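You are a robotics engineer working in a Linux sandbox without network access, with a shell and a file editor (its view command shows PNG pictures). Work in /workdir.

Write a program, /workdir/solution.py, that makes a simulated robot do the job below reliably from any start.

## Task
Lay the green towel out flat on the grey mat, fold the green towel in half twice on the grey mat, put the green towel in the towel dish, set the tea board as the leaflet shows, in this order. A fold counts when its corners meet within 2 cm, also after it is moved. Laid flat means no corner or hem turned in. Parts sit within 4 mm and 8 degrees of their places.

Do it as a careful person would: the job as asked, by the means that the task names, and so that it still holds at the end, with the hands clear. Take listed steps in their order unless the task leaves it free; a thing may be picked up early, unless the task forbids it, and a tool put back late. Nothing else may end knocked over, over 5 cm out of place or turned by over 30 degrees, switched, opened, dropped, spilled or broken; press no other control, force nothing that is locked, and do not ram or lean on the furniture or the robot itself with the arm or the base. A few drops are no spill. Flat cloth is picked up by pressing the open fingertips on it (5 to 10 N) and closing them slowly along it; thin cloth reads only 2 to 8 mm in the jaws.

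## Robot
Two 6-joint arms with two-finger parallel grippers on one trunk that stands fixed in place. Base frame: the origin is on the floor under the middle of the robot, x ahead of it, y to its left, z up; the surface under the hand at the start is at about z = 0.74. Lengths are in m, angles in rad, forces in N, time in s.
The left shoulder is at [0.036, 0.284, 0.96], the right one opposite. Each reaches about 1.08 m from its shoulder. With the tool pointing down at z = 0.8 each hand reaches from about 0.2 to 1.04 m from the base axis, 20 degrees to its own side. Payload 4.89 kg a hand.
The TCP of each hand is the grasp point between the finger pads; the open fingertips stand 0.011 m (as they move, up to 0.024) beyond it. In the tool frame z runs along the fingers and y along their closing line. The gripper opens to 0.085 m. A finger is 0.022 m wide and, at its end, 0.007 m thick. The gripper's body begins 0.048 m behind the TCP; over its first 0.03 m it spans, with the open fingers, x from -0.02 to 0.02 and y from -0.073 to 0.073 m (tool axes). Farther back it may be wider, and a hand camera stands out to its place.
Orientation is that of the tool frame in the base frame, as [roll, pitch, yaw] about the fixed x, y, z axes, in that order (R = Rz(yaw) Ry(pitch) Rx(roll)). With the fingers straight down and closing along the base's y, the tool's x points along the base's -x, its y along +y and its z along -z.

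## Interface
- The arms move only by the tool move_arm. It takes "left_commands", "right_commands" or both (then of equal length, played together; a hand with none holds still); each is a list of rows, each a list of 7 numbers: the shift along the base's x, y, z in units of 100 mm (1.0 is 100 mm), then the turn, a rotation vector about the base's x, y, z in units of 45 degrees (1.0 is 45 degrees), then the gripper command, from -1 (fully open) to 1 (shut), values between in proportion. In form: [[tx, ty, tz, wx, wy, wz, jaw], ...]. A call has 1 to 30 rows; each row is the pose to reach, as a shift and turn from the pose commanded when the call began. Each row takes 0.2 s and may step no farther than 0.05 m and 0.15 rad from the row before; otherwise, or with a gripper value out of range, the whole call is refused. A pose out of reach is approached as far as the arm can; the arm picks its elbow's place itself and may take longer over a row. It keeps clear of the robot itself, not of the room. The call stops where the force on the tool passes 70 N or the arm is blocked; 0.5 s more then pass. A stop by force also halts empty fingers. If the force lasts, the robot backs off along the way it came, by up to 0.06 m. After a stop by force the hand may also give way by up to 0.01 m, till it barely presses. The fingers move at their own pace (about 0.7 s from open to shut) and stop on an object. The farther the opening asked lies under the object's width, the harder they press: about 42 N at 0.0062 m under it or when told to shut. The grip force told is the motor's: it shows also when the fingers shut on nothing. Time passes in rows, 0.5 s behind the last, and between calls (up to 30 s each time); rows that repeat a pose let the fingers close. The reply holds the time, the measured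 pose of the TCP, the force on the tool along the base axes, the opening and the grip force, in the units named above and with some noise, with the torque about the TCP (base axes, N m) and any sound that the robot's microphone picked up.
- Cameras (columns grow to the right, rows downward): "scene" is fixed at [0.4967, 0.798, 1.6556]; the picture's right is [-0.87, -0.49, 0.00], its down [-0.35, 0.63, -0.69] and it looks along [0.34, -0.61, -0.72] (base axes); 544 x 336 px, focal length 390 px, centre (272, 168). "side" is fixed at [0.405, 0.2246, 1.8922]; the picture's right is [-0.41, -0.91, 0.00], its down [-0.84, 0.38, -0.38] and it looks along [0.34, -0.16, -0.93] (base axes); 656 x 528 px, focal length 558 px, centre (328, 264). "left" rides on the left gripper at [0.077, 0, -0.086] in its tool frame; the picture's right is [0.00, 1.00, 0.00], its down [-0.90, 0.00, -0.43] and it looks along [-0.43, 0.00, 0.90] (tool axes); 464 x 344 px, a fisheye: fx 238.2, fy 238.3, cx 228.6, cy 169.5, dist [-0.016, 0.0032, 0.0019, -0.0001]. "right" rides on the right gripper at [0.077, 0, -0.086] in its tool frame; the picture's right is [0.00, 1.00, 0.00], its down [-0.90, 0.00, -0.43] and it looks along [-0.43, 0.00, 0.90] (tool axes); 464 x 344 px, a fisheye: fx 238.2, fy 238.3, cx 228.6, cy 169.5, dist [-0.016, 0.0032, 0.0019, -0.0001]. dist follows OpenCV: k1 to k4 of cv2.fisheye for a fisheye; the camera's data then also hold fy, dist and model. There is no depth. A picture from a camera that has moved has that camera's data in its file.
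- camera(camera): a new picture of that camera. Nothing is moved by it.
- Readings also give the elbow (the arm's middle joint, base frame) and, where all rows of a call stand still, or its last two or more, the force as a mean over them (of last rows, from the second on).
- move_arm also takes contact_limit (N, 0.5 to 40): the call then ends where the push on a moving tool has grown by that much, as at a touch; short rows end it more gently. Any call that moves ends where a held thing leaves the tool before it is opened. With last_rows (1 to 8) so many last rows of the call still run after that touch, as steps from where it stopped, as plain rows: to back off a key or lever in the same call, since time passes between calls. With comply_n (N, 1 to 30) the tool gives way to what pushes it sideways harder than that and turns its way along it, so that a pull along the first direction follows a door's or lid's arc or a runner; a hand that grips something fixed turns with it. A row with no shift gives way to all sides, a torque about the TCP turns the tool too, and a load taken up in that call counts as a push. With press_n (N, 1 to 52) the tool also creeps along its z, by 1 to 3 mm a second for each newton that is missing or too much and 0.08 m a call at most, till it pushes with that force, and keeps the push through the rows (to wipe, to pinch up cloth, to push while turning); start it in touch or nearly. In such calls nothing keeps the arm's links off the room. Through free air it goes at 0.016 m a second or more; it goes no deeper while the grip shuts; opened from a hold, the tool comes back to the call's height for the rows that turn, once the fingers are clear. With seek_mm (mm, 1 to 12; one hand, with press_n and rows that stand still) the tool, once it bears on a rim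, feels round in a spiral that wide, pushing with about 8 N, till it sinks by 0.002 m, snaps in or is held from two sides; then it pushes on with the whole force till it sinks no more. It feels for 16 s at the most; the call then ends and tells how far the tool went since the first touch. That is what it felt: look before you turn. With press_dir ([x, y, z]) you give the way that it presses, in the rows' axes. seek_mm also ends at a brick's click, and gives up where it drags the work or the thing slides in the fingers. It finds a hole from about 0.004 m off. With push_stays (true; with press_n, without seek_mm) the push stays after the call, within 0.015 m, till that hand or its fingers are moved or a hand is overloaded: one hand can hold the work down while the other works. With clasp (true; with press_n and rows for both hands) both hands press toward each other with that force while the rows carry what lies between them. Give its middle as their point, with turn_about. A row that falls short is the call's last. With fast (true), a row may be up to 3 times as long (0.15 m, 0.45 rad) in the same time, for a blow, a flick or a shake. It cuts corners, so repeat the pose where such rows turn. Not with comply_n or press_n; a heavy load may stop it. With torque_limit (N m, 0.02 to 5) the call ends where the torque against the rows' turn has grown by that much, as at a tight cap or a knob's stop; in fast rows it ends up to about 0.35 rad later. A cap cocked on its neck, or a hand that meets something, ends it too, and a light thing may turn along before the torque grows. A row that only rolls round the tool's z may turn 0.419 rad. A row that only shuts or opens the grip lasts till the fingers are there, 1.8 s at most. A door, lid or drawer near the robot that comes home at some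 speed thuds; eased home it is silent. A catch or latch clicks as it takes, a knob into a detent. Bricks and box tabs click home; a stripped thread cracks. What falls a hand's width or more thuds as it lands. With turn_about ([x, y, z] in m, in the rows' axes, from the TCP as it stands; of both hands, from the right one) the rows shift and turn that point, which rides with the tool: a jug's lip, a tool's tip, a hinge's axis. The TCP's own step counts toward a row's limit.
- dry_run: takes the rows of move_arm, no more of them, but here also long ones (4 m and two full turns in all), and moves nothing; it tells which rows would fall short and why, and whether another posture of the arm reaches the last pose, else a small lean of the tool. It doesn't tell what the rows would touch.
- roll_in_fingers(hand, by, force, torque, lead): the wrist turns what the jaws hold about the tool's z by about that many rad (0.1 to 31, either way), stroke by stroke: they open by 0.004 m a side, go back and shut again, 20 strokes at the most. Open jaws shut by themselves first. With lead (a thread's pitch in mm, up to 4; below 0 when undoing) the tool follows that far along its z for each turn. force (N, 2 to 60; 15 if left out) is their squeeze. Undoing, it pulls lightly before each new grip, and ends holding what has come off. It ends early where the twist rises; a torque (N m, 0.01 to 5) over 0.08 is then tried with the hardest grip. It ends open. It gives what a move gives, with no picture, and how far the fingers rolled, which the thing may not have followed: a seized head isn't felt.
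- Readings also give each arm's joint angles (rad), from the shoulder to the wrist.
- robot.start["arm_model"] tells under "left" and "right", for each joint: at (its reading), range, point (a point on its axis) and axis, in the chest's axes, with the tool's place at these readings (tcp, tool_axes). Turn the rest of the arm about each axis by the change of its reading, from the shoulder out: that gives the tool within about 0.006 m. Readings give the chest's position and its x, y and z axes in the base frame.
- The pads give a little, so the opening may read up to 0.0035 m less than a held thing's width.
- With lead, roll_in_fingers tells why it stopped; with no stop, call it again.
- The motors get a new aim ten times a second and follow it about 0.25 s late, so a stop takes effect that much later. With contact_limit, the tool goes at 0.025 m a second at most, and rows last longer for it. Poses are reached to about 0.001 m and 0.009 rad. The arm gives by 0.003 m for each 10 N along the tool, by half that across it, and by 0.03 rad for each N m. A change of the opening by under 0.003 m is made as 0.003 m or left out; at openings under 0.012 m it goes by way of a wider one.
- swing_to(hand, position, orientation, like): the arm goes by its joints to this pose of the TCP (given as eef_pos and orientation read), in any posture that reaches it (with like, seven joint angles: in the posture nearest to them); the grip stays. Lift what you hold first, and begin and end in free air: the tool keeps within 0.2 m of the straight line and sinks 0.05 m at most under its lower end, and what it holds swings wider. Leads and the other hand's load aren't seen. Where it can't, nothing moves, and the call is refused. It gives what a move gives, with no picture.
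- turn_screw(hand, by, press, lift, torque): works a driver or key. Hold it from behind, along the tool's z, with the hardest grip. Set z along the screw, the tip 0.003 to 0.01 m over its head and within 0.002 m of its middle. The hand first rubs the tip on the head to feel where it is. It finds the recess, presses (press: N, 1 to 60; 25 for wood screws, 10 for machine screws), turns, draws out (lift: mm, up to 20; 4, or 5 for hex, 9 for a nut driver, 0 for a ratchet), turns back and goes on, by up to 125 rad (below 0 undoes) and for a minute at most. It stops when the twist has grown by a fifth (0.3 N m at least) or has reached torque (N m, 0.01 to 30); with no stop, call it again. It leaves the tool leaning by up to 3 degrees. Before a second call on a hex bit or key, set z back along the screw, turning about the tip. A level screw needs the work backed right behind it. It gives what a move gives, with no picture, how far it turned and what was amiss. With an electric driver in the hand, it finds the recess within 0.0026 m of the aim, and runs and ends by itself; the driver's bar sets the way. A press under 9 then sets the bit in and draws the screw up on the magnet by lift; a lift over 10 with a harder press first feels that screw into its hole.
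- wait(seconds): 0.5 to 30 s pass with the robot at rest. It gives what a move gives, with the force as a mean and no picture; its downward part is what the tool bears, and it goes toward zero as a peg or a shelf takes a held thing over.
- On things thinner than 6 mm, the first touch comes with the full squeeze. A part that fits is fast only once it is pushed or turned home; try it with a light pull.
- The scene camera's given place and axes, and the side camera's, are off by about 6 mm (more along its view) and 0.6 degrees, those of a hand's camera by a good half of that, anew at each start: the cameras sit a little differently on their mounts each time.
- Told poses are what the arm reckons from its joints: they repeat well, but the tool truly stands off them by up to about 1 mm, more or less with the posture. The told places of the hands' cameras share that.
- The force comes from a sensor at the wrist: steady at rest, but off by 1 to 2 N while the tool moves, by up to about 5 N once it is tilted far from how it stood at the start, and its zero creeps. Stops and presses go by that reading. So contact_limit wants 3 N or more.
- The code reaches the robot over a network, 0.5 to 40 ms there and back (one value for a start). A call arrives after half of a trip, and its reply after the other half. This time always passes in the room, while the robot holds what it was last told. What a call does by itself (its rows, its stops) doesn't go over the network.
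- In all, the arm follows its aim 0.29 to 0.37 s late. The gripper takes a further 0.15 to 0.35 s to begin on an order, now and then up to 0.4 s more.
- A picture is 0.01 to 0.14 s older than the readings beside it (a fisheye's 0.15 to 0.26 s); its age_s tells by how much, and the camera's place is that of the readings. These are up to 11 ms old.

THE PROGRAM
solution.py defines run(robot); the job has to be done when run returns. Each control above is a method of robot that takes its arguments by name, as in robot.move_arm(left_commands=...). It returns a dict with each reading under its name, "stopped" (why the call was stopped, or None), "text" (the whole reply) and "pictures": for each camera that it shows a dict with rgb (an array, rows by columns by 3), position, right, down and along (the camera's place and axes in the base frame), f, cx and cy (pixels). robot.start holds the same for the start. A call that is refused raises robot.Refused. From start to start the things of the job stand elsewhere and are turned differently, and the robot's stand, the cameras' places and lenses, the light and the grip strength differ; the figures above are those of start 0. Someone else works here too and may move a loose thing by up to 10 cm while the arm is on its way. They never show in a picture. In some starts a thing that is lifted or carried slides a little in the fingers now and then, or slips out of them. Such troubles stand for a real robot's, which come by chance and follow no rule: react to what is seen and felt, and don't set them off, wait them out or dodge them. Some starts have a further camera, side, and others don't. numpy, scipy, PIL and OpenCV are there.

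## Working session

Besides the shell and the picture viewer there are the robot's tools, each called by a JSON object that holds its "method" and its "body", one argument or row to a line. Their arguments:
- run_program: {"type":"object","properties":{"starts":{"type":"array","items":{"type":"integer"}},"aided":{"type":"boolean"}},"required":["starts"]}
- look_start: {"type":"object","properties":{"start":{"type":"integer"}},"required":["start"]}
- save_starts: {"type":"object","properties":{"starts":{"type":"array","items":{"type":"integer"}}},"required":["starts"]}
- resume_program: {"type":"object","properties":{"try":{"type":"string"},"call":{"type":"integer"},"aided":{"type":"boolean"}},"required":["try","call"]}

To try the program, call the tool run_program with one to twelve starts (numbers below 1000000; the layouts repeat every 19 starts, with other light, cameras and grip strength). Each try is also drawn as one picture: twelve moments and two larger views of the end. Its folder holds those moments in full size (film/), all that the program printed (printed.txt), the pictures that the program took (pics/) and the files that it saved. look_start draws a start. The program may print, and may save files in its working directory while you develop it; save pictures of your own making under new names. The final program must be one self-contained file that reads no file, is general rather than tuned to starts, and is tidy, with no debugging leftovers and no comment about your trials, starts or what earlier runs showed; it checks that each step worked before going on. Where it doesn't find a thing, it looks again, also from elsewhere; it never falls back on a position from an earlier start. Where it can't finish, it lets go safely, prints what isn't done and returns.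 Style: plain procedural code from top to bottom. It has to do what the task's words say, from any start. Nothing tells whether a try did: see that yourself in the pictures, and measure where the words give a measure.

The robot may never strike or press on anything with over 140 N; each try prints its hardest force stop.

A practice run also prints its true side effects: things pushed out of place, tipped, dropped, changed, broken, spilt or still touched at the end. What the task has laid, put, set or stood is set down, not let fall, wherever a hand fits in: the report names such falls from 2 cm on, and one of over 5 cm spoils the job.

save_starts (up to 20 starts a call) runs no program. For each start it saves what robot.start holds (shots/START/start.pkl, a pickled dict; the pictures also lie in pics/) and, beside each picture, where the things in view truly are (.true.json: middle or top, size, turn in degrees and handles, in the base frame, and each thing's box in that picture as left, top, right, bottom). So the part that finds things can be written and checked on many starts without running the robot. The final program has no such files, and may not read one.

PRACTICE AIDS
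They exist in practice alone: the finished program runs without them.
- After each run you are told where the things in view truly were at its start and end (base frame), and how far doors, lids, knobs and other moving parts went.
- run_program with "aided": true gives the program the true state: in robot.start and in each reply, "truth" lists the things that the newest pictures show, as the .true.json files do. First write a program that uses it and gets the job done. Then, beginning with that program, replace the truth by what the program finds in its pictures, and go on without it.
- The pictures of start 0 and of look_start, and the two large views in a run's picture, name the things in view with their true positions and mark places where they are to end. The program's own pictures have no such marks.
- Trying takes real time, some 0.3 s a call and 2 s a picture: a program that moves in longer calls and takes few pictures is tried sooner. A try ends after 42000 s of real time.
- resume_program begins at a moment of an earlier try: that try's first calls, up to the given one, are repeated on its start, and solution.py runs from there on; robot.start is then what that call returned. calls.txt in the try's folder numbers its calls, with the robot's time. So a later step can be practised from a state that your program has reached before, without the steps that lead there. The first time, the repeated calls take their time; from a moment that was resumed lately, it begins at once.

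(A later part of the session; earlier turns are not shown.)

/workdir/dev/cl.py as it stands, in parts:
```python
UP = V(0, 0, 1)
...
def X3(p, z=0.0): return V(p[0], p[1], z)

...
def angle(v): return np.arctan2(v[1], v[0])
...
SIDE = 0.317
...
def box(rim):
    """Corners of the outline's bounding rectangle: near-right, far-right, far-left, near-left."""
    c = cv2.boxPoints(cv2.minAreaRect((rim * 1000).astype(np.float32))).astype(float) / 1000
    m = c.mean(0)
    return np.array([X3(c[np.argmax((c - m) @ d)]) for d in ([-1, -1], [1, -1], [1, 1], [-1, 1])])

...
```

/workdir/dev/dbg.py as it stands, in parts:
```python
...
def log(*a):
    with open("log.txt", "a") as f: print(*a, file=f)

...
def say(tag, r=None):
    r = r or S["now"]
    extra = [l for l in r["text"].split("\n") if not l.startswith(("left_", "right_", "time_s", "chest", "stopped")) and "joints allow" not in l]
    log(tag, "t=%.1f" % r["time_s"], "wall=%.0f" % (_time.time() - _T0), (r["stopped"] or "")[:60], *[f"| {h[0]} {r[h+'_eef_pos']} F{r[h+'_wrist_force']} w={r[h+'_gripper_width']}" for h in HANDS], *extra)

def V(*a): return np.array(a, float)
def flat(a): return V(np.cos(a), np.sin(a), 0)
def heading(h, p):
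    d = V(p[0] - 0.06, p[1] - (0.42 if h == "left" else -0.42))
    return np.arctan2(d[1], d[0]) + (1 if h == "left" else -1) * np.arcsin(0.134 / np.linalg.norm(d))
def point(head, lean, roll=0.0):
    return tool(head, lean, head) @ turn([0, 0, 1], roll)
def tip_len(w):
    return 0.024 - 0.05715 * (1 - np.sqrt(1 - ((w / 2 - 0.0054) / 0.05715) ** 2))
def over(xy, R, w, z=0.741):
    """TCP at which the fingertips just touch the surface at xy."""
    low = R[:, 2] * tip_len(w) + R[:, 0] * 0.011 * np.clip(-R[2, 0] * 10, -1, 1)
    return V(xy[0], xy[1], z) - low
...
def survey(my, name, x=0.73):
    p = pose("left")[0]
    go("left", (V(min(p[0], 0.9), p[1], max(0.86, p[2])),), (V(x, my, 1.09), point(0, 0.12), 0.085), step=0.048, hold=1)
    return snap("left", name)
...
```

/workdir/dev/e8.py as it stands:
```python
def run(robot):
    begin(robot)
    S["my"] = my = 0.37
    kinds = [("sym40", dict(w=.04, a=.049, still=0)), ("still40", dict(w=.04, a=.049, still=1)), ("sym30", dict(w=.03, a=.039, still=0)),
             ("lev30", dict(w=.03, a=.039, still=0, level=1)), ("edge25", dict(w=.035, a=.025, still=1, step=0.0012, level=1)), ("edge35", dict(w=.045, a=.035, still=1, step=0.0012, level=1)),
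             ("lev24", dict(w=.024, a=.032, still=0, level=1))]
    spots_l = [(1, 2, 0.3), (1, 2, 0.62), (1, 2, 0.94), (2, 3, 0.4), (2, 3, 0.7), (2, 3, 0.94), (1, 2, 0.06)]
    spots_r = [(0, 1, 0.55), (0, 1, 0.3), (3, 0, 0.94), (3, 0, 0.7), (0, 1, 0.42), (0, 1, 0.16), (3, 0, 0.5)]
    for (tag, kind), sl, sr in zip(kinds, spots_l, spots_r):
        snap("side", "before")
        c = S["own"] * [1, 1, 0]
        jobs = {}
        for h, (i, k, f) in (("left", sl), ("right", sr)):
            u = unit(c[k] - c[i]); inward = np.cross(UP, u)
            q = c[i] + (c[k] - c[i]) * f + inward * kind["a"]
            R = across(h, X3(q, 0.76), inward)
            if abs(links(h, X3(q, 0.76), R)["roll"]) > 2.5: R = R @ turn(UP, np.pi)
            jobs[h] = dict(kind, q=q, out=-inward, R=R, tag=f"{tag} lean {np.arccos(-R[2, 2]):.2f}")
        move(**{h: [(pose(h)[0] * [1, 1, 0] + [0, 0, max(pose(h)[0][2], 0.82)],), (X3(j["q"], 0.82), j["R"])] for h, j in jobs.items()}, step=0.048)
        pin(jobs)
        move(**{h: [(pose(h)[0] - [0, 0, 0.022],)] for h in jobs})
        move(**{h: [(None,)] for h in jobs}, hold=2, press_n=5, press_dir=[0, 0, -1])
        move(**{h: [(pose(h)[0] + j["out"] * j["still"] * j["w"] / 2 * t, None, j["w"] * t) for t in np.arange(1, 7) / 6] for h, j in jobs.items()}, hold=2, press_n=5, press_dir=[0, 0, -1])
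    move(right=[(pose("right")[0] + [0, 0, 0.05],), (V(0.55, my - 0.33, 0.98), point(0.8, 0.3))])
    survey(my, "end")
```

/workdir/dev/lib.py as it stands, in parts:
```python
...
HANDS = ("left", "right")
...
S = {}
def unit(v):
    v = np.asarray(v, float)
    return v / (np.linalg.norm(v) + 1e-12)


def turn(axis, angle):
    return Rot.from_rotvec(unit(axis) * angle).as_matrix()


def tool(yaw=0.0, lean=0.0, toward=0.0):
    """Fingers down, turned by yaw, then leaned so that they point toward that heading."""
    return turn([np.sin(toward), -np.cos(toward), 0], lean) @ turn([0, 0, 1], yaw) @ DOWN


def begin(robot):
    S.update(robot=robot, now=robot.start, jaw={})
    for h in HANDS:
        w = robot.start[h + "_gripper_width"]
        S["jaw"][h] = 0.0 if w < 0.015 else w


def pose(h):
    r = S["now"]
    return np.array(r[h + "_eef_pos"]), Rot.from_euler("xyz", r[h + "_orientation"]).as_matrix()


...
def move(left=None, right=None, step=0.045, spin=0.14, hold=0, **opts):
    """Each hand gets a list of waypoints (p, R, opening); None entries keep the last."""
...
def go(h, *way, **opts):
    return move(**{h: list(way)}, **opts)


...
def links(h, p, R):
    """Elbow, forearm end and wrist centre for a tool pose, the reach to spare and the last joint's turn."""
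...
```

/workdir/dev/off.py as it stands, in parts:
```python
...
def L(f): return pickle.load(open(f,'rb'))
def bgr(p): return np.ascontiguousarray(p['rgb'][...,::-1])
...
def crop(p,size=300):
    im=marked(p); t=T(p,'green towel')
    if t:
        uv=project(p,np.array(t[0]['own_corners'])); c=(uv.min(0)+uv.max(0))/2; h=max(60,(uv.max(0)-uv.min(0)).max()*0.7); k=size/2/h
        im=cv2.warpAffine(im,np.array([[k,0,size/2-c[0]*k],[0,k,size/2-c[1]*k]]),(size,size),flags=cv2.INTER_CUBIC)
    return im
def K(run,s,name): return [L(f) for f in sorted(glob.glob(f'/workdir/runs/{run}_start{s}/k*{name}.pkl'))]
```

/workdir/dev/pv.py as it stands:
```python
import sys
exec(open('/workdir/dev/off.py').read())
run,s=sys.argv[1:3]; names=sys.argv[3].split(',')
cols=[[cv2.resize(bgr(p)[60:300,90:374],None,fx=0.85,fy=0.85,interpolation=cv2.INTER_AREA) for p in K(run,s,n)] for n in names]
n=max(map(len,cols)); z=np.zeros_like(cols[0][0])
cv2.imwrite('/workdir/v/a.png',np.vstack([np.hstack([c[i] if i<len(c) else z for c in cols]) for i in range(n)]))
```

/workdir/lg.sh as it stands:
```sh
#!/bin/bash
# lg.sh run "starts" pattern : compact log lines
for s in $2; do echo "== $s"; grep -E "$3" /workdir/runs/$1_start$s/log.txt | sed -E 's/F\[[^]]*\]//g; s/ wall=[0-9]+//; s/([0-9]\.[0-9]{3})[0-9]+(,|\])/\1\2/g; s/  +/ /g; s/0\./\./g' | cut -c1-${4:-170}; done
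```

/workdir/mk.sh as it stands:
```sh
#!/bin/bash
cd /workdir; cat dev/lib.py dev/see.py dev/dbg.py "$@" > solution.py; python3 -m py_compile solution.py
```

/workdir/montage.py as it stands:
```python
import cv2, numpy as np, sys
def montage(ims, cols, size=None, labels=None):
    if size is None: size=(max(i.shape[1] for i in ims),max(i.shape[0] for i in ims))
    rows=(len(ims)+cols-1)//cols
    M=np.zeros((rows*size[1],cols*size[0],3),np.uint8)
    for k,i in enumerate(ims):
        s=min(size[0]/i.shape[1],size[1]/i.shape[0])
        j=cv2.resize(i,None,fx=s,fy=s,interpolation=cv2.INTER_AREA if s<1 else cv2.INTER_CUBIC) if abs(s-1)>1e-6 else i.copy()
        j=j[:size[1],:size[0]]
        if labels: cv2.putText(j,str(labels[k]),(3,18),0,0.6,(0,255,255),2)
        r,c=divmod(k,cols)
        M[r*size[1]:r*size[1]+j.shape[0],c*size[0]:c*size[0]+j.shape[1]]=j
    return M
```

View /workdir/v/a.png

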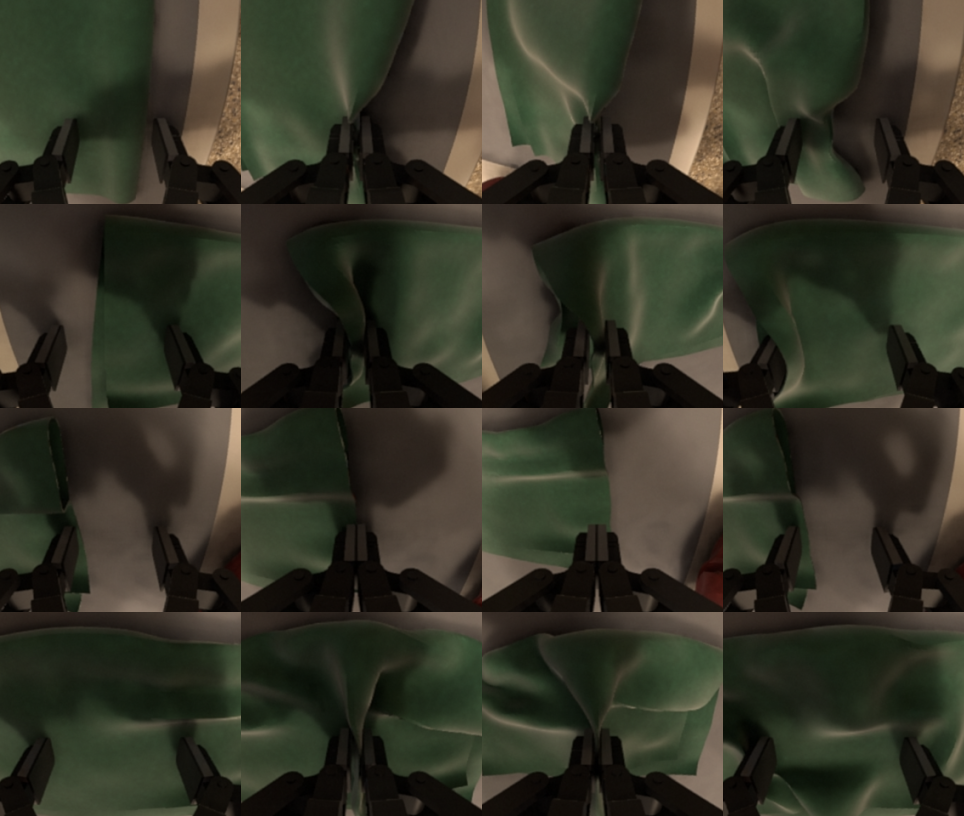

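```bash
cd /workdir
cat > dev/fd.py <<'E'

MAT = 0.741
def wrench(h):
    return V(*S["now"][h + "_wrist_force"]), V(*S["now"][h + "_torque"])

def upright(h, p, yaw, tilt=0.0, t=None, spare=0.02):
    """Fingers down and turned by yaw, tilted back against t, and leaned outward only as far as the reach needs."""
    out = heading(h, p)
    side = flat(yaw) * np.sign(flat(yaw) @ flat(out))
    for k in np.arange(0, 1.5, 0.02):
        R = tool(yaw, min(k * 0.8, 0.6), angle(side))
        if t is not None:
            R = turn(np.cross(UP, t), tilt - k * 0.6 * np.sign(t @ flat(out))) @ R
        if links(h, p, R)["spare"] > spare: break
    return R

def pinch(jobs, depth, layers, gap=0.008, force=7):
    """jobs: hand -> (point of the hem, unit vector off the cloth, yaw). The inner finger pins the cloth, the outer one pushes the hem to it."""
    w = depth + gap
    rise = {h: 0.0009 * layers for h in jobs}
    def aim(h, opening, height):
        hem, out, yaw = jobs[h]
        R = turn(np.cross(UP, out), min(0.16, rise[h] / (opening + 0.007))) @ upright(h, X3(hem, 0.76), yaw)
        return over(X3(hem) + out * (opening / 2 - depth), R, w, MAT + height), R, opening
    move(**{h: [aim(h, w, 0.05), aim(h, w, 0.004 + 0.001 * layers)] for h in jobs}, hold=3)
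    zero = {h: wrench(h) for h in jobs}
    for k in range(5):
        move(**{h: [(None, aim(h, w, 0)[1])] for h in jobs}, hold=3, press_n=force, press_dir=[0, 0, -1])
        push = {h: (wrench(h)[0] - zero[h][0])[2] for h in jobs}
        share = {h: (zero[h][1] - wrench(h)[1]) @ np.cross(UP, jobs[h][1]) / (max(2, push[h]) * (w / 2 + 0.0035)) for h in jobs}
        log("   share", {h[0]: (round(share[h], 2), round(push[h], 1), round(rise[h] * 1000, 1), round((pose(h)[0] + pose(h)[1][:, 2] * tip_len(w))[2], 4)) for h in jobs})
        if all(push[h] > 0.7 * force and abs(share[h]) < 0.5 for h in jobs) or k == 4: break
        for h in jobs:
            if push[h] > 0.5 * force: rise[h] -= 0.0007 * np.clip(share[h], -1, 1)
    for h in jobs: snap(h, "pressed")
    shift = {h: pose(h)[0] - aim(h, w, 0)[0] for h in jobs}
    move(**{h: [(aim(h, o, 0)[0] + shift[h], *aim(h, o, 0)[1:]) for o in np.linspace(w, 0, 11)[1:]] for h in jobs}, hold=2, press_n=force, press_dir=[0, 0, -1])
    move(**{h: [(pose(h)[0] + [0, 0, 0.03],)] for h in jobs})
    log("RESULT", layers, {h[0]: S["now"][h + "_gripper_width"] for h in jobs})
    for h in jobs: snap(h, "lifted")

def fold2(corners, t_end, ends, yaw, depth, layers, tilt, name, inset=0.015):
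    """corners: hand -> corner to take; ends: where the middle of the opposite edge is to lie; yaw: hand -> yaw relative to the fold direction."""
    u0 = unit(corners["left"] - corners["right"])
    sign = np.sign(np.cross(u0, UP) @ t_end)
    t0 = sign * np.cross(u0, UP)
    sides = {"left": 0.5, "right": -0.5}
    span = np.linalg.norm(corners["left"] - corners["right"]) - 2 * inset
    here = (corners["left"] + corners["right"]) / 2
    pinch({h: (here + u0 * span * sides[h], -t0, angle(t0) + yaw[h]) for h in HANDS}, depth, layers)
    def path(mid, t, way, opening=None):
        u = sign * np.cross(UP, t)
        rows = {h: [] for h in HANDS}
        for h in HANDS:
            for s, z, tl in way:
                tip = X3(mid + u * span * sides[h] + t * s, MAT + z)
                R = upright(h, tip + [0, 0, 0.02], angle(t) + yaw[h], tl, t)
                rows[h].append((over(tip, R, opening or 0.0, tip[2]), R, opening))
        return rows
    free = SIDE - depth
    back = (here + t0 * depth - ends) @ t_end + free
    drag = [(-free + 0.5 * back, 0.04, 0), (-free + 0.008, 0.045, 0)] if back > 0.012 else []
    move(**path(ends, t_end, drag + [(-0.215, 0.085, 0), (-0.16, 0.10, 0.3 * tilt), (-0.11, 0.075, 0.7 * tilt)]), step=0.03, hold=1); say("top")
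    for h in HANDS: snap(h, name + "_top")
    o = S["own"][np.argsort(-(S["own"] @ t_end))[:2]]
    if name == "one":
        mid = X3(o.mean(0)); t = np.cross(unit(X3(o[0] - o[1])), UP); t *= np.sign(t @ t_end)
    else:
        t = t_end; mid = X3(o.mean(0)) - sign * np.cross(UP, t) * (span / 2 + inset)
    log("target", mid, t)
    move(**path(mid, t, [(-depth - 0.02, 0.035, tilt), (-depth, 0.008 + 0.001 * layers, tilt)]), step=0.02, hold=1); say("placed")
    for h in HANDS: snap(h, name + "_placed")
    move(**path(mid, t, [(-depth, 0.012 + 0.001 * layers, 0)], 0.06), hold=5)
    for h in HANDS: snap(h, name + "_opened")
    low = 0.0015 + 0.003 * layers
    move(**path(mid, t, [(-depth, low, 0), (0.025, low, 0)], 0.06), step=0.015, hold=1); say("swept")
    for h in HANDS: snap(h, name + "_swept")
    move(left=[(pose("left")[0] + [0, 0, 0.06],)] * 2, right=[(pose("right")[0] + [-0.01, -0.01, 0.06],), (V(0.55, S["my"] - 0.33, 0.95), point(0.8, 0.3))])
    return survey(S["my"], name)

def fold_twice(my, pic, tilt=0.3):
    c = box(outline(pic, (0.81, my)))
    ye = float(np.clip(my - 0.02, c[2][1] - 0.16, 0.425)) if my < 0.4 else 0.425
    ye = min(c[2][1], max(0.39, my - 0.045))
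    move(left=[(X3(c[1], 0.85), tool(0), 0.05)], right=[(X3(c[0], 0.85), tool(0), 0.05)])
    pic = fold2(dict(right=c[0], left=c[1]), V(0, 1, 0), V(0.77, ye, 0), dict(left=-np.pi / 2, right=-np.pi / 2), 0.038, 1, tilt, "one")
    c = box(outline(pic, (0.81, my)))
    move(left=[(X3(c[3], 0.85), tool(-np.pi / 2), 0.05)], right=[(X3(c[0], 0.85), tool(np.pi / 2), 0.05)])
    pic = fold2(dict(right=c[0], left=c[3]), V(1, 0, 0), V(0.775, c[:, 1].mean(), 0), dict(left=-np.pi / 2, right=np.pi / 2), 0.048, 2, tilt, "two", inset=0.018)
    return pic
E
cat > dev/e10.py <<'E'

def run(robot):
    begin(robot)
    S["my"] = my = 0.37
    pic = survey(my, "flat")
    fold_twice(my, pic)
E
cat > dev/stub.py <<'E'
_st={"k":0}
def outline(pic, c, **k):
    _st["k"]+=1; my=c[1]; y = my - 0.5 * max(0, my - 0.37); ye=min(y+.158, max(0.39, my - 0.045))
    x0,x1,y0,y1={1:(.612,.929,y-.158,y+.158),2:(.612,.929,ye-.158,ye)}.get(_st["k"],(.617,.775,ye-.158,ye))
    P=[V(x0,y0),V(x1,y0),V(x1,y1),V(x0,y1)]
    n=len(P)
    return np.concatenate([np.linspace(P[i],P[(i+1)%n],int(np.linalg.norm(P[i]-P[(i+1)%n])*1000),endpoint=False) for i in range(n)])
_snap=snap
def snap(cam,name=""):
    p=_snap(cam,name); my=S["my"]; y = my - 0.5 * max(0, my - 0.37); ye=min(y+.158, max(0.39, my - 0.045))
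    if name=="one_top": S["own"]=np.array([[.612,ye,.742],[.929,ye,.742],[0,0,.8],[0,0,.8]])
    if name=="two_top": S["own"]=np.array([[.775,ye,.742]]*2+[[0,0,.8],[0,0,.8]])
    return p
E
sed 's/S\["my"\] = my = 0.37/S["my"] = my = truth("grey mat")[0]["top"][1]/' dev/e10.py > /tmp/e10.py; ./mk.sh dev/cl.py dev/fd.py /tmp/e10.py; python3 dev/fake.py 0 6 9 12;  ./mk.sh dev/cl.py dev/fd.py dev/e10.py
```

```text
0 ok 61 gap [0.02, 26.0, 3.0, 3.0] spare {'left': [0.02, 11.0], 'right': [0.014, 11.0]}
6 RuntimeError('infeasible path') ['fold_twice(my, pic)', 'move(left=[(X3(c[1], 0.85), tool(0), 0.05)], right=[(X3(c[0], 0.85), t', 'raise RuntimeError("infeasible path")']
INFEASIBLE left [0.929 0.112 0.85 ] {'end': [0.857, 0.263, 1.092], 'wrist': [0.929, 0.112, 1.092], 'spare': -0.006, 'roll': 0.195, 'skew': 0.0}
9 ok 59 gap [0.02, 26.0, 3.0, 3.0] spare {'left': [0.02, 11.0], 'right': [0.013, 11.0]}
12 RuntimeError('infeasible path') ['fold_twice(my, pic)', 'pic = fold2(dict(right=c[0], left=c[1]), V(0, 1, 0), V(0.77, ye, 0), d', 'move(**path(mid, t, [(-depth, low, 0), (0.025, low, 0)], 0.06), step=0']
INFEASIBLE right [0.626 0.437 0.763] {'end': [0.55, 0.184, 0.851], 'wrist': [0.489, 0.321, 0.925], 'spare': 0.032, 'roll': -1.028, 'skew': 0.134}
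```

{"method": "resume_program", "body": {
  "try": "runs/009_start0",
  "call": 43,
  "aided": true
}}

```text
start 0: the program crashed; ended at 122 s after 28 calls; force stops 0; side effects: none; picture: runs/012_start0/film.png
truly, at the start (base frame, m): green towel middle [0.973, -0.197, 0.758], its own corners [[0.983, -0.15, 0.741], [1.053, -0.249, 0.766], [0.984, -0.303, 0.741], [0.864, -0.089, 0.741]], 32% lying open; grey mat top [0.81, 0.37, 0.741], turned -90.0 degrees; towel dish top [0.885, 0.027, 0.744], turned -90.0 degrees; tea board middle [0.643, 0.024, 0.75], turned 92.0 degrees; clay teapot middle [0.761, -0.162, 0.766], turned -94.0 degrees; tea strainer middle [0.716, -0.289, 0.759], turned -172.0 degrees; teapot lid middle [0.779, -0.257, 0.756], turned -94.0 degrees; tasting cup middle [0.653, -0.111, 0.757], turned 87.0 degrees; tasting cup middle [0.642, -0.185, 0.757], turned -84.0 degrees; tasting cup middle [0.64, -0.26, 0.757], turned -64.0 degrees; leaflet middle [0.57, -0.447, 0.873], turned 0.0 degrees; brown sugar jar middle [0.605, -0.605, 0.807], turned 0.0 degrees; syrup stand middle [0.77, -0.65, 0.764], turned 0.0 degrees; pump collar middle [0.495, -0.63, 0.755], turned 0.0 degrees; honey jar middle [0.935, -0.605, 0.807], turned 0.0 degrees
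truly, at the end (base frame, m): green towel middle [0.763, 0.348, 0.744], its own corners [[0.633, 0.398, 0.746], [0.917, 0.391, 0.758], [0.931, 0.396, 0.742], [0.638, 0.46, 0.742]], 50% lying open; grey mat top [0.81, 0.37, 0.741], turned -90.0 degrees; towel dish top [0.885, 0.027, 0.744], turned -90.0 degrees; tea board middle [0.643, 0.024, 0.75], turned 92.0 degrees; clay teapot middle [0.761, -0.162, 0.766], turned -94.0 degrees; tea strainer middle [0.716, -0.289, 0.759], turned -172.0 degrees; teapot lid middle [0.779, -0.257, 0.756], turned -94.0 degrees; tasting cup middle [0.653, -0.111, 0.757], turned 87.0 degrees; tasting cup middle [0.642, -0.185, 0.757], turned -84.0 degrees; tasting cup middle [0.64, -0.26, 0.757], turned -64.0 degrees; red staff t-shirt middle [0.787, 0.693, 0.786], its own corners (two of the hem, then the upper outer ends) [[0.829, 0.792, 0.742], [0.811, 0.76, 0.741], [0.747, 0.79, 0.77], [0.761, 0.79, 0.744]], the middle of its top edge [0.765, 0.635, 0.818], 12% lying open; towel dish middle [0.885, 0.027, 0.75], turned -90.0 degrees
Traceback (most recent call last):
  File "solution.py", line 612, in run
    fold_twice(my, pic)
    ~~~~~~~~~~^^^^^^^^^
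  File "solution.py", line 602, in fold_twice
    pic = fold2(dict(right=c[0], left=c[1]), V(0, 1, 0), V(0.77, ye, 0), dict(left=-np.pi / 2, right=-np.pi / 2), 0.038, 1, tilt, "one")
  File "solution.py", line 594, in fold2
    move(left=[(pose("left")[0] + [0, 0, 0.06],)] * 2, right=[(pose("right")[0] + [-0.01, -0.01, 0.06],), (V(0.55, S["my"] - 0.33, 0.95), point(0.8, 0.3))])
    ~~~~^^^^^^^^^^^^^^^^^^^^^^^^^^^^^^^^^^^^^^^^^^^^^^^^^^^^^^^^^^^^^^^^^^^^^^^^^^^^^^^^^^^^^^^^^^^^^^^^^^^^^^^^^^^^^^^^^^^^^^^^^^^^^^^^^^^^^^^^^^^^^^^^^^^^
  File "solution.py", line 93, in move
    raise RuntimeError("short")
RuntimeError: short
```

```bash
cd /workdir; ./lg.sh 012 0 "." 230 | uniq | grep -v "towel pressed\|towel one_top"; python3 dev/pv.py 012 0 pressed,lifted,one_placed,one_opened; cp v/a.png v/b.png;  python3 dev/pv.py 012 0 one_top,one_swept; python3 -c "
import cv2,numpy as np
a,b=cv2.imread('v/a.png'),cv2.imread('v/b.png'); cv2.imwrite('v/a.png',np.hstack([b,a]))"
```

```text
== 0
 towel flat open .99 own [[.607, .211, .742], [.923, .214, .743], [.903, .526, .744], [.604, .52, .742]] top .758
 share {'l': (np.float64(-.92), np.float64(7.0), .9, np.float64(.7415)), 'r': (np.float64(-.54), np.float64(4.9), .9, np.float64(.7422))}
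 share {'l': (np.float64(-.77), np.float64(5.5), np.float64(1.5), np.float64(.7415)), 'r': (np.float64(-.45), np.float64(5.7), np.float64(1.3), np.float64(.742))}
 share {'l': (np.float64(.76), np.float64(7.4), np.float64(2.1), np.float64(.7415)), 'r': (np.float64(.07), np.float64(5.7), np.float64(1.6), np.float64(.7421))}
 share {'l': (np.float64(.73), np.float64(7.2), np.float64(1.5), np.float64(.7415)), 'r': (np.float64(.06), np.float64(5.9), np.float64(1.5), np.float64(.7421))}
 share {'l': (np.float64(-.54), np.float64(5.6), np.float64(1.0), np.float64(.7415)), 'r': (np.float64(.98), np.float64(6.9), np.float64(1.5), np.float64(.7422))}
RESULT 1 {'l': .002, 'r': .0016}
 towel lifted open .93 own [[.623, .227, .761], [.916, .247, .767], [.903, .526, .744], [.604, .52, .742]] top .781
top t=113.5 | l [.917, .285, .840] w=.0026 | r [.628, .283, .841] w=.0016
target [.7705 .405 . ] [ .00660052 .99997822 -. ]
placed t=115.7 | l [.918, .372, .772] w=.0026 | r [.622, .366, .776] w=.0016
 towel one_placed open .51 own [[.642, .353, .748], [.92, .365, .751], [.922, .404, .742], [.619, .406, .742]] top .777
 towel one_opened open .51 own [[.635, .344, .746], [.911, .39, .763], [.926, .404, .742], [.619, .406, .742]] top .768
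swept t=12.2 | l [.918, .429, .764] w=.0605 | r [.624, .418, .775] w=.0621
 towel one_swept open .49 own [[.635, .399, .745], [.918, .397, .744], [.931, .397, .742], [.638, .458, .742]] top .769
SHORT t=121.5 | l [.918, .429, .823] w=.0605 | r [.609, .394, .830] w=.0608 right hand out of reach, approached as far as the arm can: row 3 (row 3: the arm would meet the other arm; short by .024 m and .07 rad)
```

View /workdir/v/a.png

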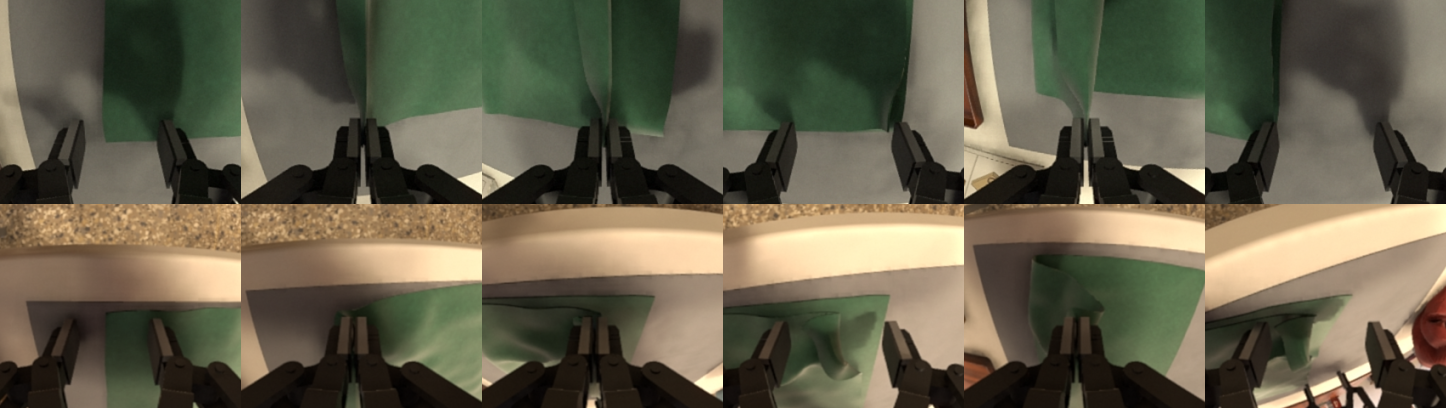

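```bash
cd /workdir
cat > dev/fd.py <<'E'

MAT = 0.741
EDGE = 0.567
def wrench(h):
    """Force, and torque about the middle between the fingertips."""
    force, torque = (V(*S["now"][h + k]) for k in ("_wrist_force", "_torque"))
    return force, torque - np.cross(pose(h)[1][:, 2] * tip_len(S["jaw"][h]), force)

def upright(h, p, yaw, least=0.0, spare=0.02):
    """Fingers down and turned by yaw, leaned about their closing line as far as the reach needs, then about the other way."""
    out = flat(heading(h, p))
    side = flat(yaw) * np.sign(flat(yaw) @ out)
    for k in np.arange(least, 1.5, 0.02):
        R = tool(yaw, min(k, 0.62), angle(side))
        if k > 0.62: R = turn(np.cross(out, UP), k - 0.62) @ R
        if links(h, p, R)["spare"] > spare: break
    return R

def pinch(jobs, w, layers, hem=True, force=7):
    """jobs: hand -> (middle between the fingertips, unit vector toward the finger that is off the cloth, yaw)."""
    rise = {h: 0.0009 * layers * hem for h in jobs}
    def aim(h, opening, height):
        mid, out, yaw = jobs[h]
        R = turn(np.cross(UP, out), min(0.2, rise[h] / (opening + 0.007))) @ upright(h, X3(mid, 0.76), yaw)
        return over(X3(mid) + hem * out * (opening - w) / 2, R, w, MAT + height), R, opening
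    move(**{h: [aim(h, w, 0.05), aim(h, w, 0.004 + 0.001 * layers)] for h in jobs}, hold=3)
    zero = {h: wrench(h) for h in jobs}
    for k in range(5):
        move(**{h: [(None, aim(h, w, 0)[1])] for h in jobs}, hold=3, press_n=force, press_dir=[0, 0, -1])
        push = {h: (wrench(h)[0] - zero[h][0])[2] for h in jobs}
        share = {h: (zero[h][1] - wrench(h)[1]) @ np.cross(UP, jobs[h][1]) / (max(2, push[h]) * (w / 2 + 0.0035)) for h in jobs}
        log("   share", *["%s %.2f F%.1f rise%.1f z%.4f" % (h[0], share[h], push[h], rise[h] * 1000, (pose(h)[0] + pose(h)[1][:, 2] * tip_len(w))[2]) for h in jobs])
        if all(push[h] > 0.65 * force and abs(share[h]) < 0.55 for h in jobs) or k == 4: break
        for h in jobs:
            if push[h] > 0.5 * force: rise[h] -= 0.0006 * np.clip(share[h], -1, 1)
    for h in jobs: snap(h, "pressed")
    shift = {h: pose(h)[0] - aim(h, w, 0)[0] for h in jobs}
    move(**{h: [(aim(h, o, 0)[0] + shift[h], *aim(h, o, 0)[1:]) for o in np.linspace(w, 0, 11)[1:]] for h in jobs}, hold=2, press_n=force, press_dir=[0, 0, -1])
    move(**{h: [(pose(h)[0] + [0, 0, 0.03],)] for h in jobs})
    log("RESULT", layers, {h[0]: S["now"][h + "_gripper_width"] for h in jobs})
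    for h in jobs: snap(h, "lifted")

def tips(h, p, yaw, opening=0.0, tilt=0.0, t=None):
    """Waypoint that brings the lower fingertip's height and the tips' middle to p; tilt points the fingers back against t."""
    R = upright(h, p + [0, 0, 0.02], yaw)
    if tilt: R = turn(np.cross(UP, t), tilt) @ R
    return over(p, R, opening, p[2] + abs(R[2, 1]) * (opening / 2 + 0.007)), R, opening

def park_right(my):
    p = pose("right")[0]
    return [(p + [-0.02, -0.03, 0.06],), (V(0.55, my - 0.36, 0.95), point(0.8, 0.3))]

def fold_one(my, c):
    ends = {"right": (c[0] + c[1]) / 2, "left": (c[2] + c[3]) / 2}
    u = unit(ends["left"] - ends["right"]); t = np.cross(u, UP)
    inset = 0.016
    span = np.linalg.norm(ends["left"] - ends["right"]) - 2 * inset
    mid = (ends["left"] + ends["right"]) / 2
    k = {"left": 0.5, "right": -0.5}
    yaw = {"left": -np.pi / 2, "right": np.pi / 2}
    move(**{h: [tips(h, mid + u * span * k[h] + [0, 0, 0.84], angle(t) + yaw[h], 0.04)] for h in HANDS})
    pinch({h: (mid + u * span * k[h], t, angle(t) + yaw[h]) for h in HANDS}, 0.04, 1, hem=False)
    def both(way, w=0.0): return {h: [tips(h, V(x, mid[1] + span * k[h], MAT + z), yaw[h], w) for x, z in way] for h in HANDS}
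    move(**both([(mid[0], 0.17), (0.52, 0.17), (0.51, 0.10)]), step=0.04, hold=2)
    snap("side", "one_hang")
    move(**both([(0.62, 0.095), (0.70, 0.055), (0.755, 0.018), (0.77, 0.008)]), step=0.025, hold=1); say("placed")
    for h in HANDS: snap(h, "one_placed")
    move(**both([(0.775, 0.012)], 0.03), hold=4)
    move(left=[(pose("left")[0] + [0, 0, 0.06],)] * 2, right=park_right(my))
    return survey(my, "one")

def fold_two(my, c, depth=0.048, tilt=0.45):
    a, b = (c[0] + c[1]) / 2, (c[2] + c[3]) / 2
    t = unit(b - a); yaw = angle(t) - np.pi / 2
    w = depth + 0.01
    go("left", tips("left", a + [0, 0, 0.84], yaw, w))
    pinch({"left": (a + t * (depth - w / 2), -t, yaw)}, w, 2)
    at = lambda s, z, tl=0.0, w=0.0, side=0.0: tips("left", b + t * s + np.cross(t, UP) * side + [0, 0, MAT + z], yaw, w, tl, t)
    go("left", at(-0.225, 0.07), at(-0.17, 0.095, 0.3 * tilt), at(-0.115, 0.07, 0.7 * tilt), step=0.025, hold=1)
    snap("left", "two_top"); snap("side", "two_top")
    go("left", at(-depth - 0.02, 0.035, tilt), at(-depth, 0.01, tilt), step=0.02, hold=1)
    snap("left", "two_placed")
    go("left", at(-depth, 0.012, 0, 0.06), hold=5)
    snap("left", "two_opened")
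    go("left", at(-depth, 0.0065, 0, 0.06), at(0.03, 0.0065, 0, 0.06), step=0.015, hold=1)
    snap("left", "two_swept")
    return survey(my, "two")

def carry(my, c, depth=0.035):
    a, b = (c[0] + c[1]) / 2, (c[2] + c[3]) / 2
    t = unit(b - a); yaw = angle(t) - np.pi / 2
    w = depth + 0.01
    go("left", tips("left", a + [0, 0, 0.84], yaw, w))
    pinch({"left": (a + t * (depth - w / 2), -t, yaw)}, w, 4)
    end = V(0.885, my - 0.343 - 0.079 + 0.022, 0.744)
    go("left", tips("left", a + [0, 0, MAT + 0.17], yaw), tips("left", V(0.885, my - 0.16, MAT + 0.17), 0), step=0.03, hold=1)
    snap("left", "carried"); snap("side", "carried")
    go("left", *[tips("left", end + [0, s, z], 0) for s, z in ((0.17, 0.12), (0.1, 0.09), (0.03, 0.04), (0, 0.01))], step=0.02, hold=1)
    snap("left", "dish_placed")
    go("left", tips("left", end + [0, 0, 0.014], 0, 0.03), hold=4)
    go("left", tips("left", end + [0, 0.04, 0.2], 0, 0.03), hold=1)
    snap("left", "dish")
E
cat > dev/e10.py <<'E'

def run(robot):
    begin(robot)
    S["my"] = my = 0.37
    pic = survey(my, "flat")
    pic = fold_one(my, box(outline(pic, (0.81, my))))
    pic = fold_two(my, box(outline(pic, (0.81, my))))
    carry(my, box(outline(pic, (0.81, my))))
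E
cat > dev/stub.py <<'E'
_st={"k":0}
def outline(pic, c, **k):
    _st["k"]+=1; my=c[1]; y = my - 0.45 * max(0, my - 0.37)
    x0,x1,y0,y1={1:(.612,.929,y-.158,y+.158),2:(.63,.79,y-.158,y+.158)}.get(_st["k"],(.63,.79,y,y+.158))
    P=[V(x0,y0),V(x1,y0),V(x1,y1),V(x0,y1)]
    n=len(P)
    return np.concatenate([np.linspace(P[i],P[(i+1)%n],int(np.linalg.norm(P[i]-P[(i+1)%n])*1000),endpoint=False) for i in range(n)])
E
sed 's/S\["my"\] = my = 0.37/S["my"] = my = truth("grey mat")[0]["top"][1]/' dev/e10.py > /tmp/e10.py; ./mk.sh dev/cl.py dev/fd.py /tmp/e10.py; python3 dev/fake.py 0 6 9 12;  ./mk.sh dev/cl.py dev/fd.py dev/e10.py
```

```text
0 ok 80 gap [0.124, 40.0, 2.0, 4.0] spare {'left': [0.014, 42.0], 'right': [0.017, 12.0]}
6 ok 80 gap [0.057, 42.0, 2.0, 4.0] spare {'left': [0.013, 40.0], 'right': [0.014, 11.0]}
9 ok 80 gap [0.114, 23.0, 2.0, 4.0] spare {'left': [0.015, 42.0], 'right': [0.017, 12.0]}
12 ok 79 gap [0.089, 23.0, 2.0, 4.0] spare {'left': [0.017, 42.0], 'right': [0.017, 12.0]}
```

{"method": "resume_program", "body": {
  "try": "runs/009_start0",
  "call": 43,
  "aided": true
}}

```text
start 0: the program ran to its end; ended at 170 s after 54 calls; force stops 0; side effects: none; picture: runs/013_start0/film.png
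truly, at the start (base frame, m): green towel middle [0.973, -0.197, 0.758], its own corners [[0.983, -0.15, 0.741], [1.053, -0.249, 0.766], [0.984, -0.303, 0.741], [0.864, -0.089, 0.741]], 32% lying open; grey mat top [0.81, 0.37, 0.741], turned -90.0 degrees; towel dish top [0.885, 0.027, 0.744], turned -90.0 degrees; tea board middle [0.643, 0.024, 0.75], turned 92.0 degrees; clay teapot middle [0.761, -0.162, 0.766], turned -94.0 degrees; tea strainer middle [0.716, -0.289, 0.759], turned -172.0 degrees; teapot lid middle [0.779, -0.257, 0.756], turned -94.0 degrees; tasting cup middle [0.653, -0.111, 0.757], turned 87.0 degrees; tasting cup middle [0.642, -0.185, 0.757], turned -84.0 degrees; tasting cup middle [0.64, -0.26, 0.757], turned -64.0 degrees; leaflet middle [0.57, -0.447, 0.873], turned 0.0 degrees; brown sugar jar middle [0.605, -0.605, 0.807], turned 0.0 degrees; syrup stand middle [0.77, -0.65, 0.764], turned 0.0 degrees; pump collar middle [0.495, -0.63, 0.755], turned 0.0 degrees; honey jar middle [0.935, -0.605, 0.807], turned 0.0 degrees
truly, at the end (base frame, m): green towel middle [0.895, 0.02, 0.753], its own corners [[0.841, 0.113, 0.749], [0.825, 0.096, 0.752], [0.859, 0.096, 0.745], [0.828, 0.091, 0.745]], 26% lying open; grey mat top [0.81, 0.37, 0.741], turned -90.0 degrees; towel dish top [0.885, 0.027, 0.744], turned -90.0 degrees; tea board middle [0.643, 0.024, 0.75], turned 92.0 degrees; clay teapot middle [0.761, -0.162, 0.766], turned -94.0 degrees; tea strainer middle [0.716, -0.289, 0.759], turned -172.0 degrees; teapot lid middle [0.779, -0.257, 0.756], turned -94.0 degrees; tasting cup middle [0.653, -0.111, 0.757], turned 87.0 degrees; tasting cup middle [0.642, -0.185, 0.757], turned -84.0 degrees; tasting cup middle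 [0.64, -0.26, 0.757], turned -64.0 degrees; towel dish middle [0.885, 0.027, 0.75], turned -90.0 degrees; leaflet middle [1.139, 0.0, 0.873], turned -90.0 degrees
```

```bash
cd /workdir; cat > dev/sv.py <<'E'
import sys,re
exec(open('/workdir/dev/off.py').read())
run,s,pat=sys.argv[1:4]; n=int(sys.argv[4]) if len(sys.argv)>4 else 4
ims=[]
for f in sorted(glob.glob(f'/workdir/runs/{run}_start{s}/k*.pkl')):
    name=f.split('/')[-1][5:-4]
    if not re.search(pat,name): continue
    p=L(f); im=bgr(p) if name.startswith(('left','right')) else crop(p,300)
    im=cv2.resize(im,(300,222),interpolation=cv2.INTER_AREA) if name.startswith(('left','right')) else im[39:261]
    cv2.putText(im,name,(3,12),0,0.45,(0,255,255),1); ims.append(im)
while len(ims)%n: ims.append(ims[0]*0)
cv2.imwrite('/workdir/v/a.png',np.vstack([np.hstack(ims[i:i+n]) for i in range(0,len(ims),n)]))
E
./lg.sh 013 0 "share|RESULT|towel (one|two|dish|carried|flat) |SHORT|INFE" 230 | uniq; python3 dev/sv.py 013 0 "lifted|one|two|dish|carried" 5
```

```text
== 0
 towel flat open .99 own [[.607, .211, .742], [.923, .214, .743], [.903, .526, .744], [.604, .52, .742]] top .758
 share l -.10 F5.8 rise.0 z.7424 r .10 F6.8 rise.0 z.7457
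RESULT 1 {'l': .002, 'r': .0026}
 towel one open .51 own [[.634, .209, .744], [.635, .208, .742], [.63, .525, .744], [.63, .523, .746]] top .752
 share l -.17 F8.5 rise1.8 z.7417
RESULT 2 {'l': .0048}
 towel two open .26 own [[.633, .539, .742], [.63, .539, .748], [.63, .525, .743], [.629, .518, .745]] top .766
 share l .65 F8.6 rise3.6 z.7426
 share l .34 F5.2 rise3.2 z.7426
RESULT 4 {'l': .0035}
 towel carried open .1 own [[.827, .218, .765], [.819, .221, .784], [.843, .187, .767], [.825, .196, .78]] top .935
 towel carried open .1 own [[.827, .216, .764], [.82, .219, .784], [.845, .185, .767], [.826, .194, .78]] top .935
 towel dish open .26 own [[.841, .113, .749], [.825, .096, .752], [.859, .096, .745], [.828, .091, .745]] top .771
```

View /workdir/v/a.png

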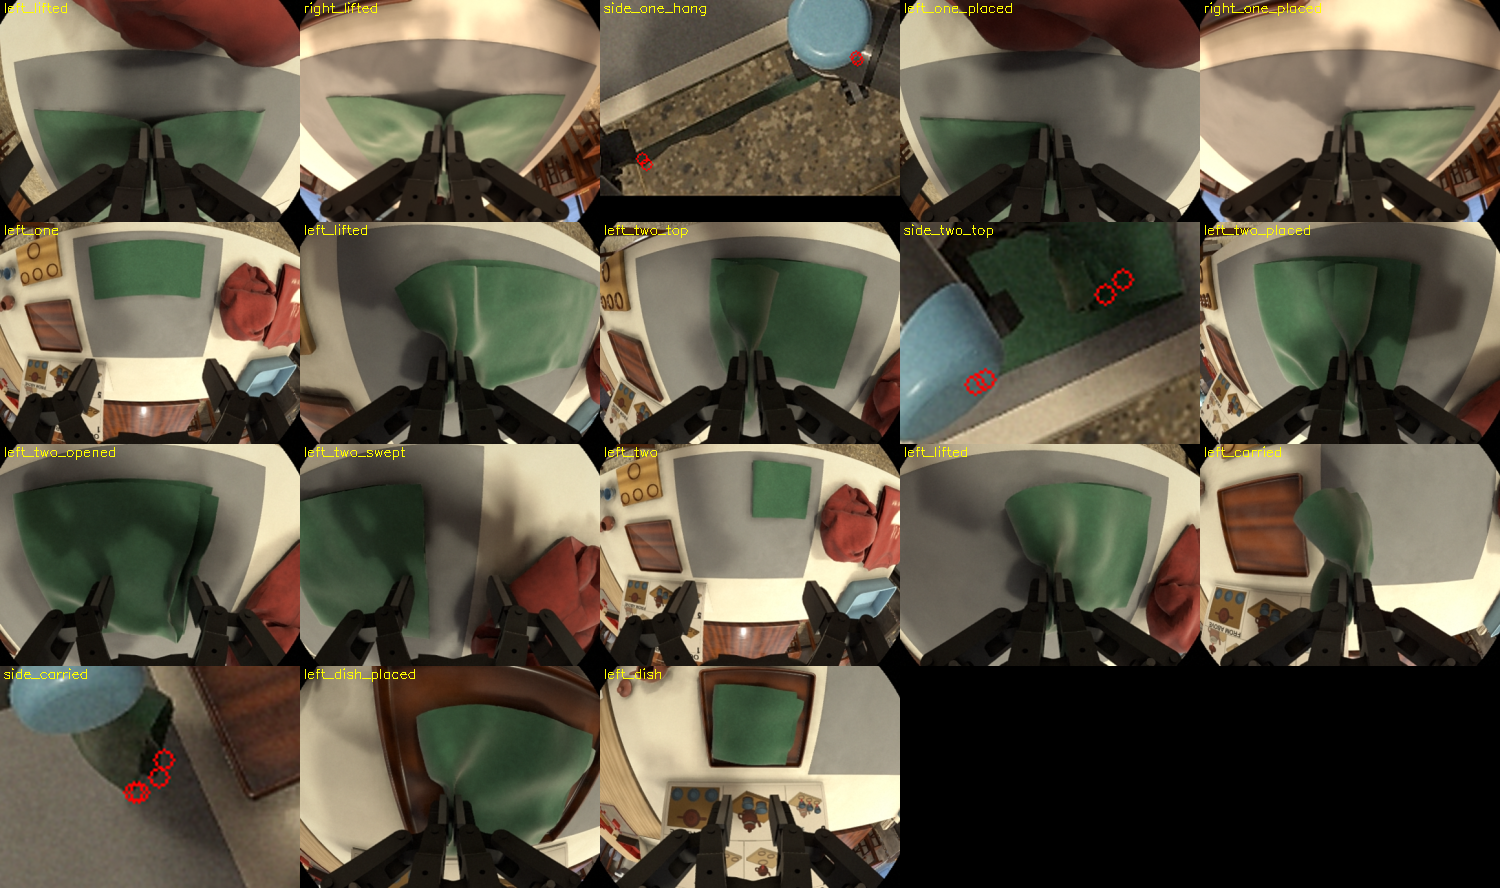

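```bash
cd /workdir
./lg.sh 013 0 "towel (two|lifted|pressed|dish)" 230 | uniq | tail -12; python3 - <<'E'
exec(open('/workdir/dev/off.py').read())
for n in ('left_pressed','left_lifted','left_two_top','left_two_placed','left_two_opened','left_two_swept'):
    p=K('013',0,n)[1 if n in('left_pressed','left_lifted') else 0]; a,R=p['tcp']['left']; print(n,(a+R[:,2]*0.024).round(4))
E
grep -n camera runs/013_start0/calls.txt | sed -n '18,60p' | awk -F: '{printf "%s; ",$2}' | sed 's/ s camera//g'
```

```text
 towel pressed open .51 own [[.634, .209, .744], [.635, .208, .742], [.63, .525, .744], [.63, .523, .746]] top .752
 towel lifted open .47 own [[.651, .217, .768], [.653, .217, .761], [.63, .525, .745], [.629, .518, .747]] top .79
 towel two_top open .3 own [[.636, .399, .826], [.643, .385, .811], [.63, .525, .745], [.629, .518, .747]] top .837
 towel two_top open .3 own [[.636, .398, .826], [.643, .385, .811], [.63, .525, .745], [.629, .518, .747]] top .837
 towel two_placed open .26 own [[.633, .476, .769], [.639, .456, .759], [.63, .525, .745], [.629, .518, .747]] top .779
 towel two_opened open .26 own [[.636, .527, .753], [.633, .512, .751], [.63, .525, .744], [.629, .518, .746]] top .766
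 towel two_swept open .26 own [[.633, .539, .742], [.63, .539, .747], [.63, .525, .743], [.629, .518, .745]] top .766
 towel two open .26 own [[.633, .539, .742], [.63, .539, .748], [.63, .525, .743], [.629, .518, .745]] top .766
 towel pressed open .26 own [[.633, .539, .742], [.63, .539, .748], [.63, .525, .743], [.629, .518, .745]] top .768
 towel lifted open .23 own [[.634, .541, .742], [.632, .535, .748], [.629, .525, .743], [.629, .521, .744]] top .792
 towel dish_placed open .24 own [[.841, .113, .751], [.825, .096, .753], [.859, .096, .745], [.829, .091, .745]] top .782
 towel dish open .26 own [[.841, .113, .749], [.825, .096, .752], [.859, .096, .745], [.828, .091, .745]] top .771
left_pressed [0.711  0.2265 0.7366]
left_lifted [0.7103 0.2569 0.7685]
left_two_top [0.709  0.4135 0.8135]
left_two_placed [0.7082 0.481  0.7539]
left_two_opened [0.7077 0.4808 0.7474]
left_two_swept [0.7059 0.5591 0.7414]
59 117.2; 63 125.8; 67 131.3; 70 135.3; 72 138.1; 73 138.1; 75 140.2; 77 142.8; 79 145.1; 81 147.8; 86 154.6; 89 158.8; 91 162.5; 92 162.5; 94 166.9; 97 170.4; 
```

```bash
cd /workdir; python3 - <<'E'
s=open('dev/fd.py').read()
a=s.index('    go("left", tips("left", a + [0, 0, MAT + 0.17], yaw)'); b=s.index('    snap("left", "dish_placed")')
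s=s[:a]+'''    mid = V(end[0], min(a[1] - 0.06, end[1] + 0.23), MAT + 0.04)
    lead = angle(a - mid) - np.pi / 2
    go("left", tips("left", a + (mid - a) * [0.3, 0.3, 0] + [0, 0, MAT + 0.035], 0.6 * lead), tips("left", a + (mid - a) * [0.8, 0.8, 0] + [0, 0, MAT + 0.04], 0.6 * lead), tips("left", mid + [0, -0.02, 0.01], 0), step=0.015, hold=1)
    snap("left", "carried")
    go("left", tips("left", end + [0, 0.10, 0.055], 0), step=0.015, hold=1)
    snap("left", "carried")
    go("left", *[tips("left", end + [0, s, z], 0) for s, z in ((0.03, 0.035), (0, 0.01))], step=0.015, hold=1)
'''+s[b:]
s=s.replace('at(-depth, 0.0065, 0, 0.06), at(0.03, 0.0065, 0, 0.06)','at(-depth, 0.009, 0, 0.06), at(0.025, 0.009, 0, 0.06)').replace('    at = lambda s, z,','    b = b - 0.009 * t\n    at = lambda s, z,')
open('dev/fd.py','w').write(s)
E
cat > dev/e10.py <<'E'

def run(robot):
    begin(robot)
    S["my"] = my = 0.37
    pic = survey(my, "one")
    pic = fold_two(my, box(outline(pic, (0.81, my))))
    carry(my, box(outline(pic, (0.81, my))))
E
./mk.sh dev/cl.py dev/fd.py dev/e10.py
```

```text
(no output)
```

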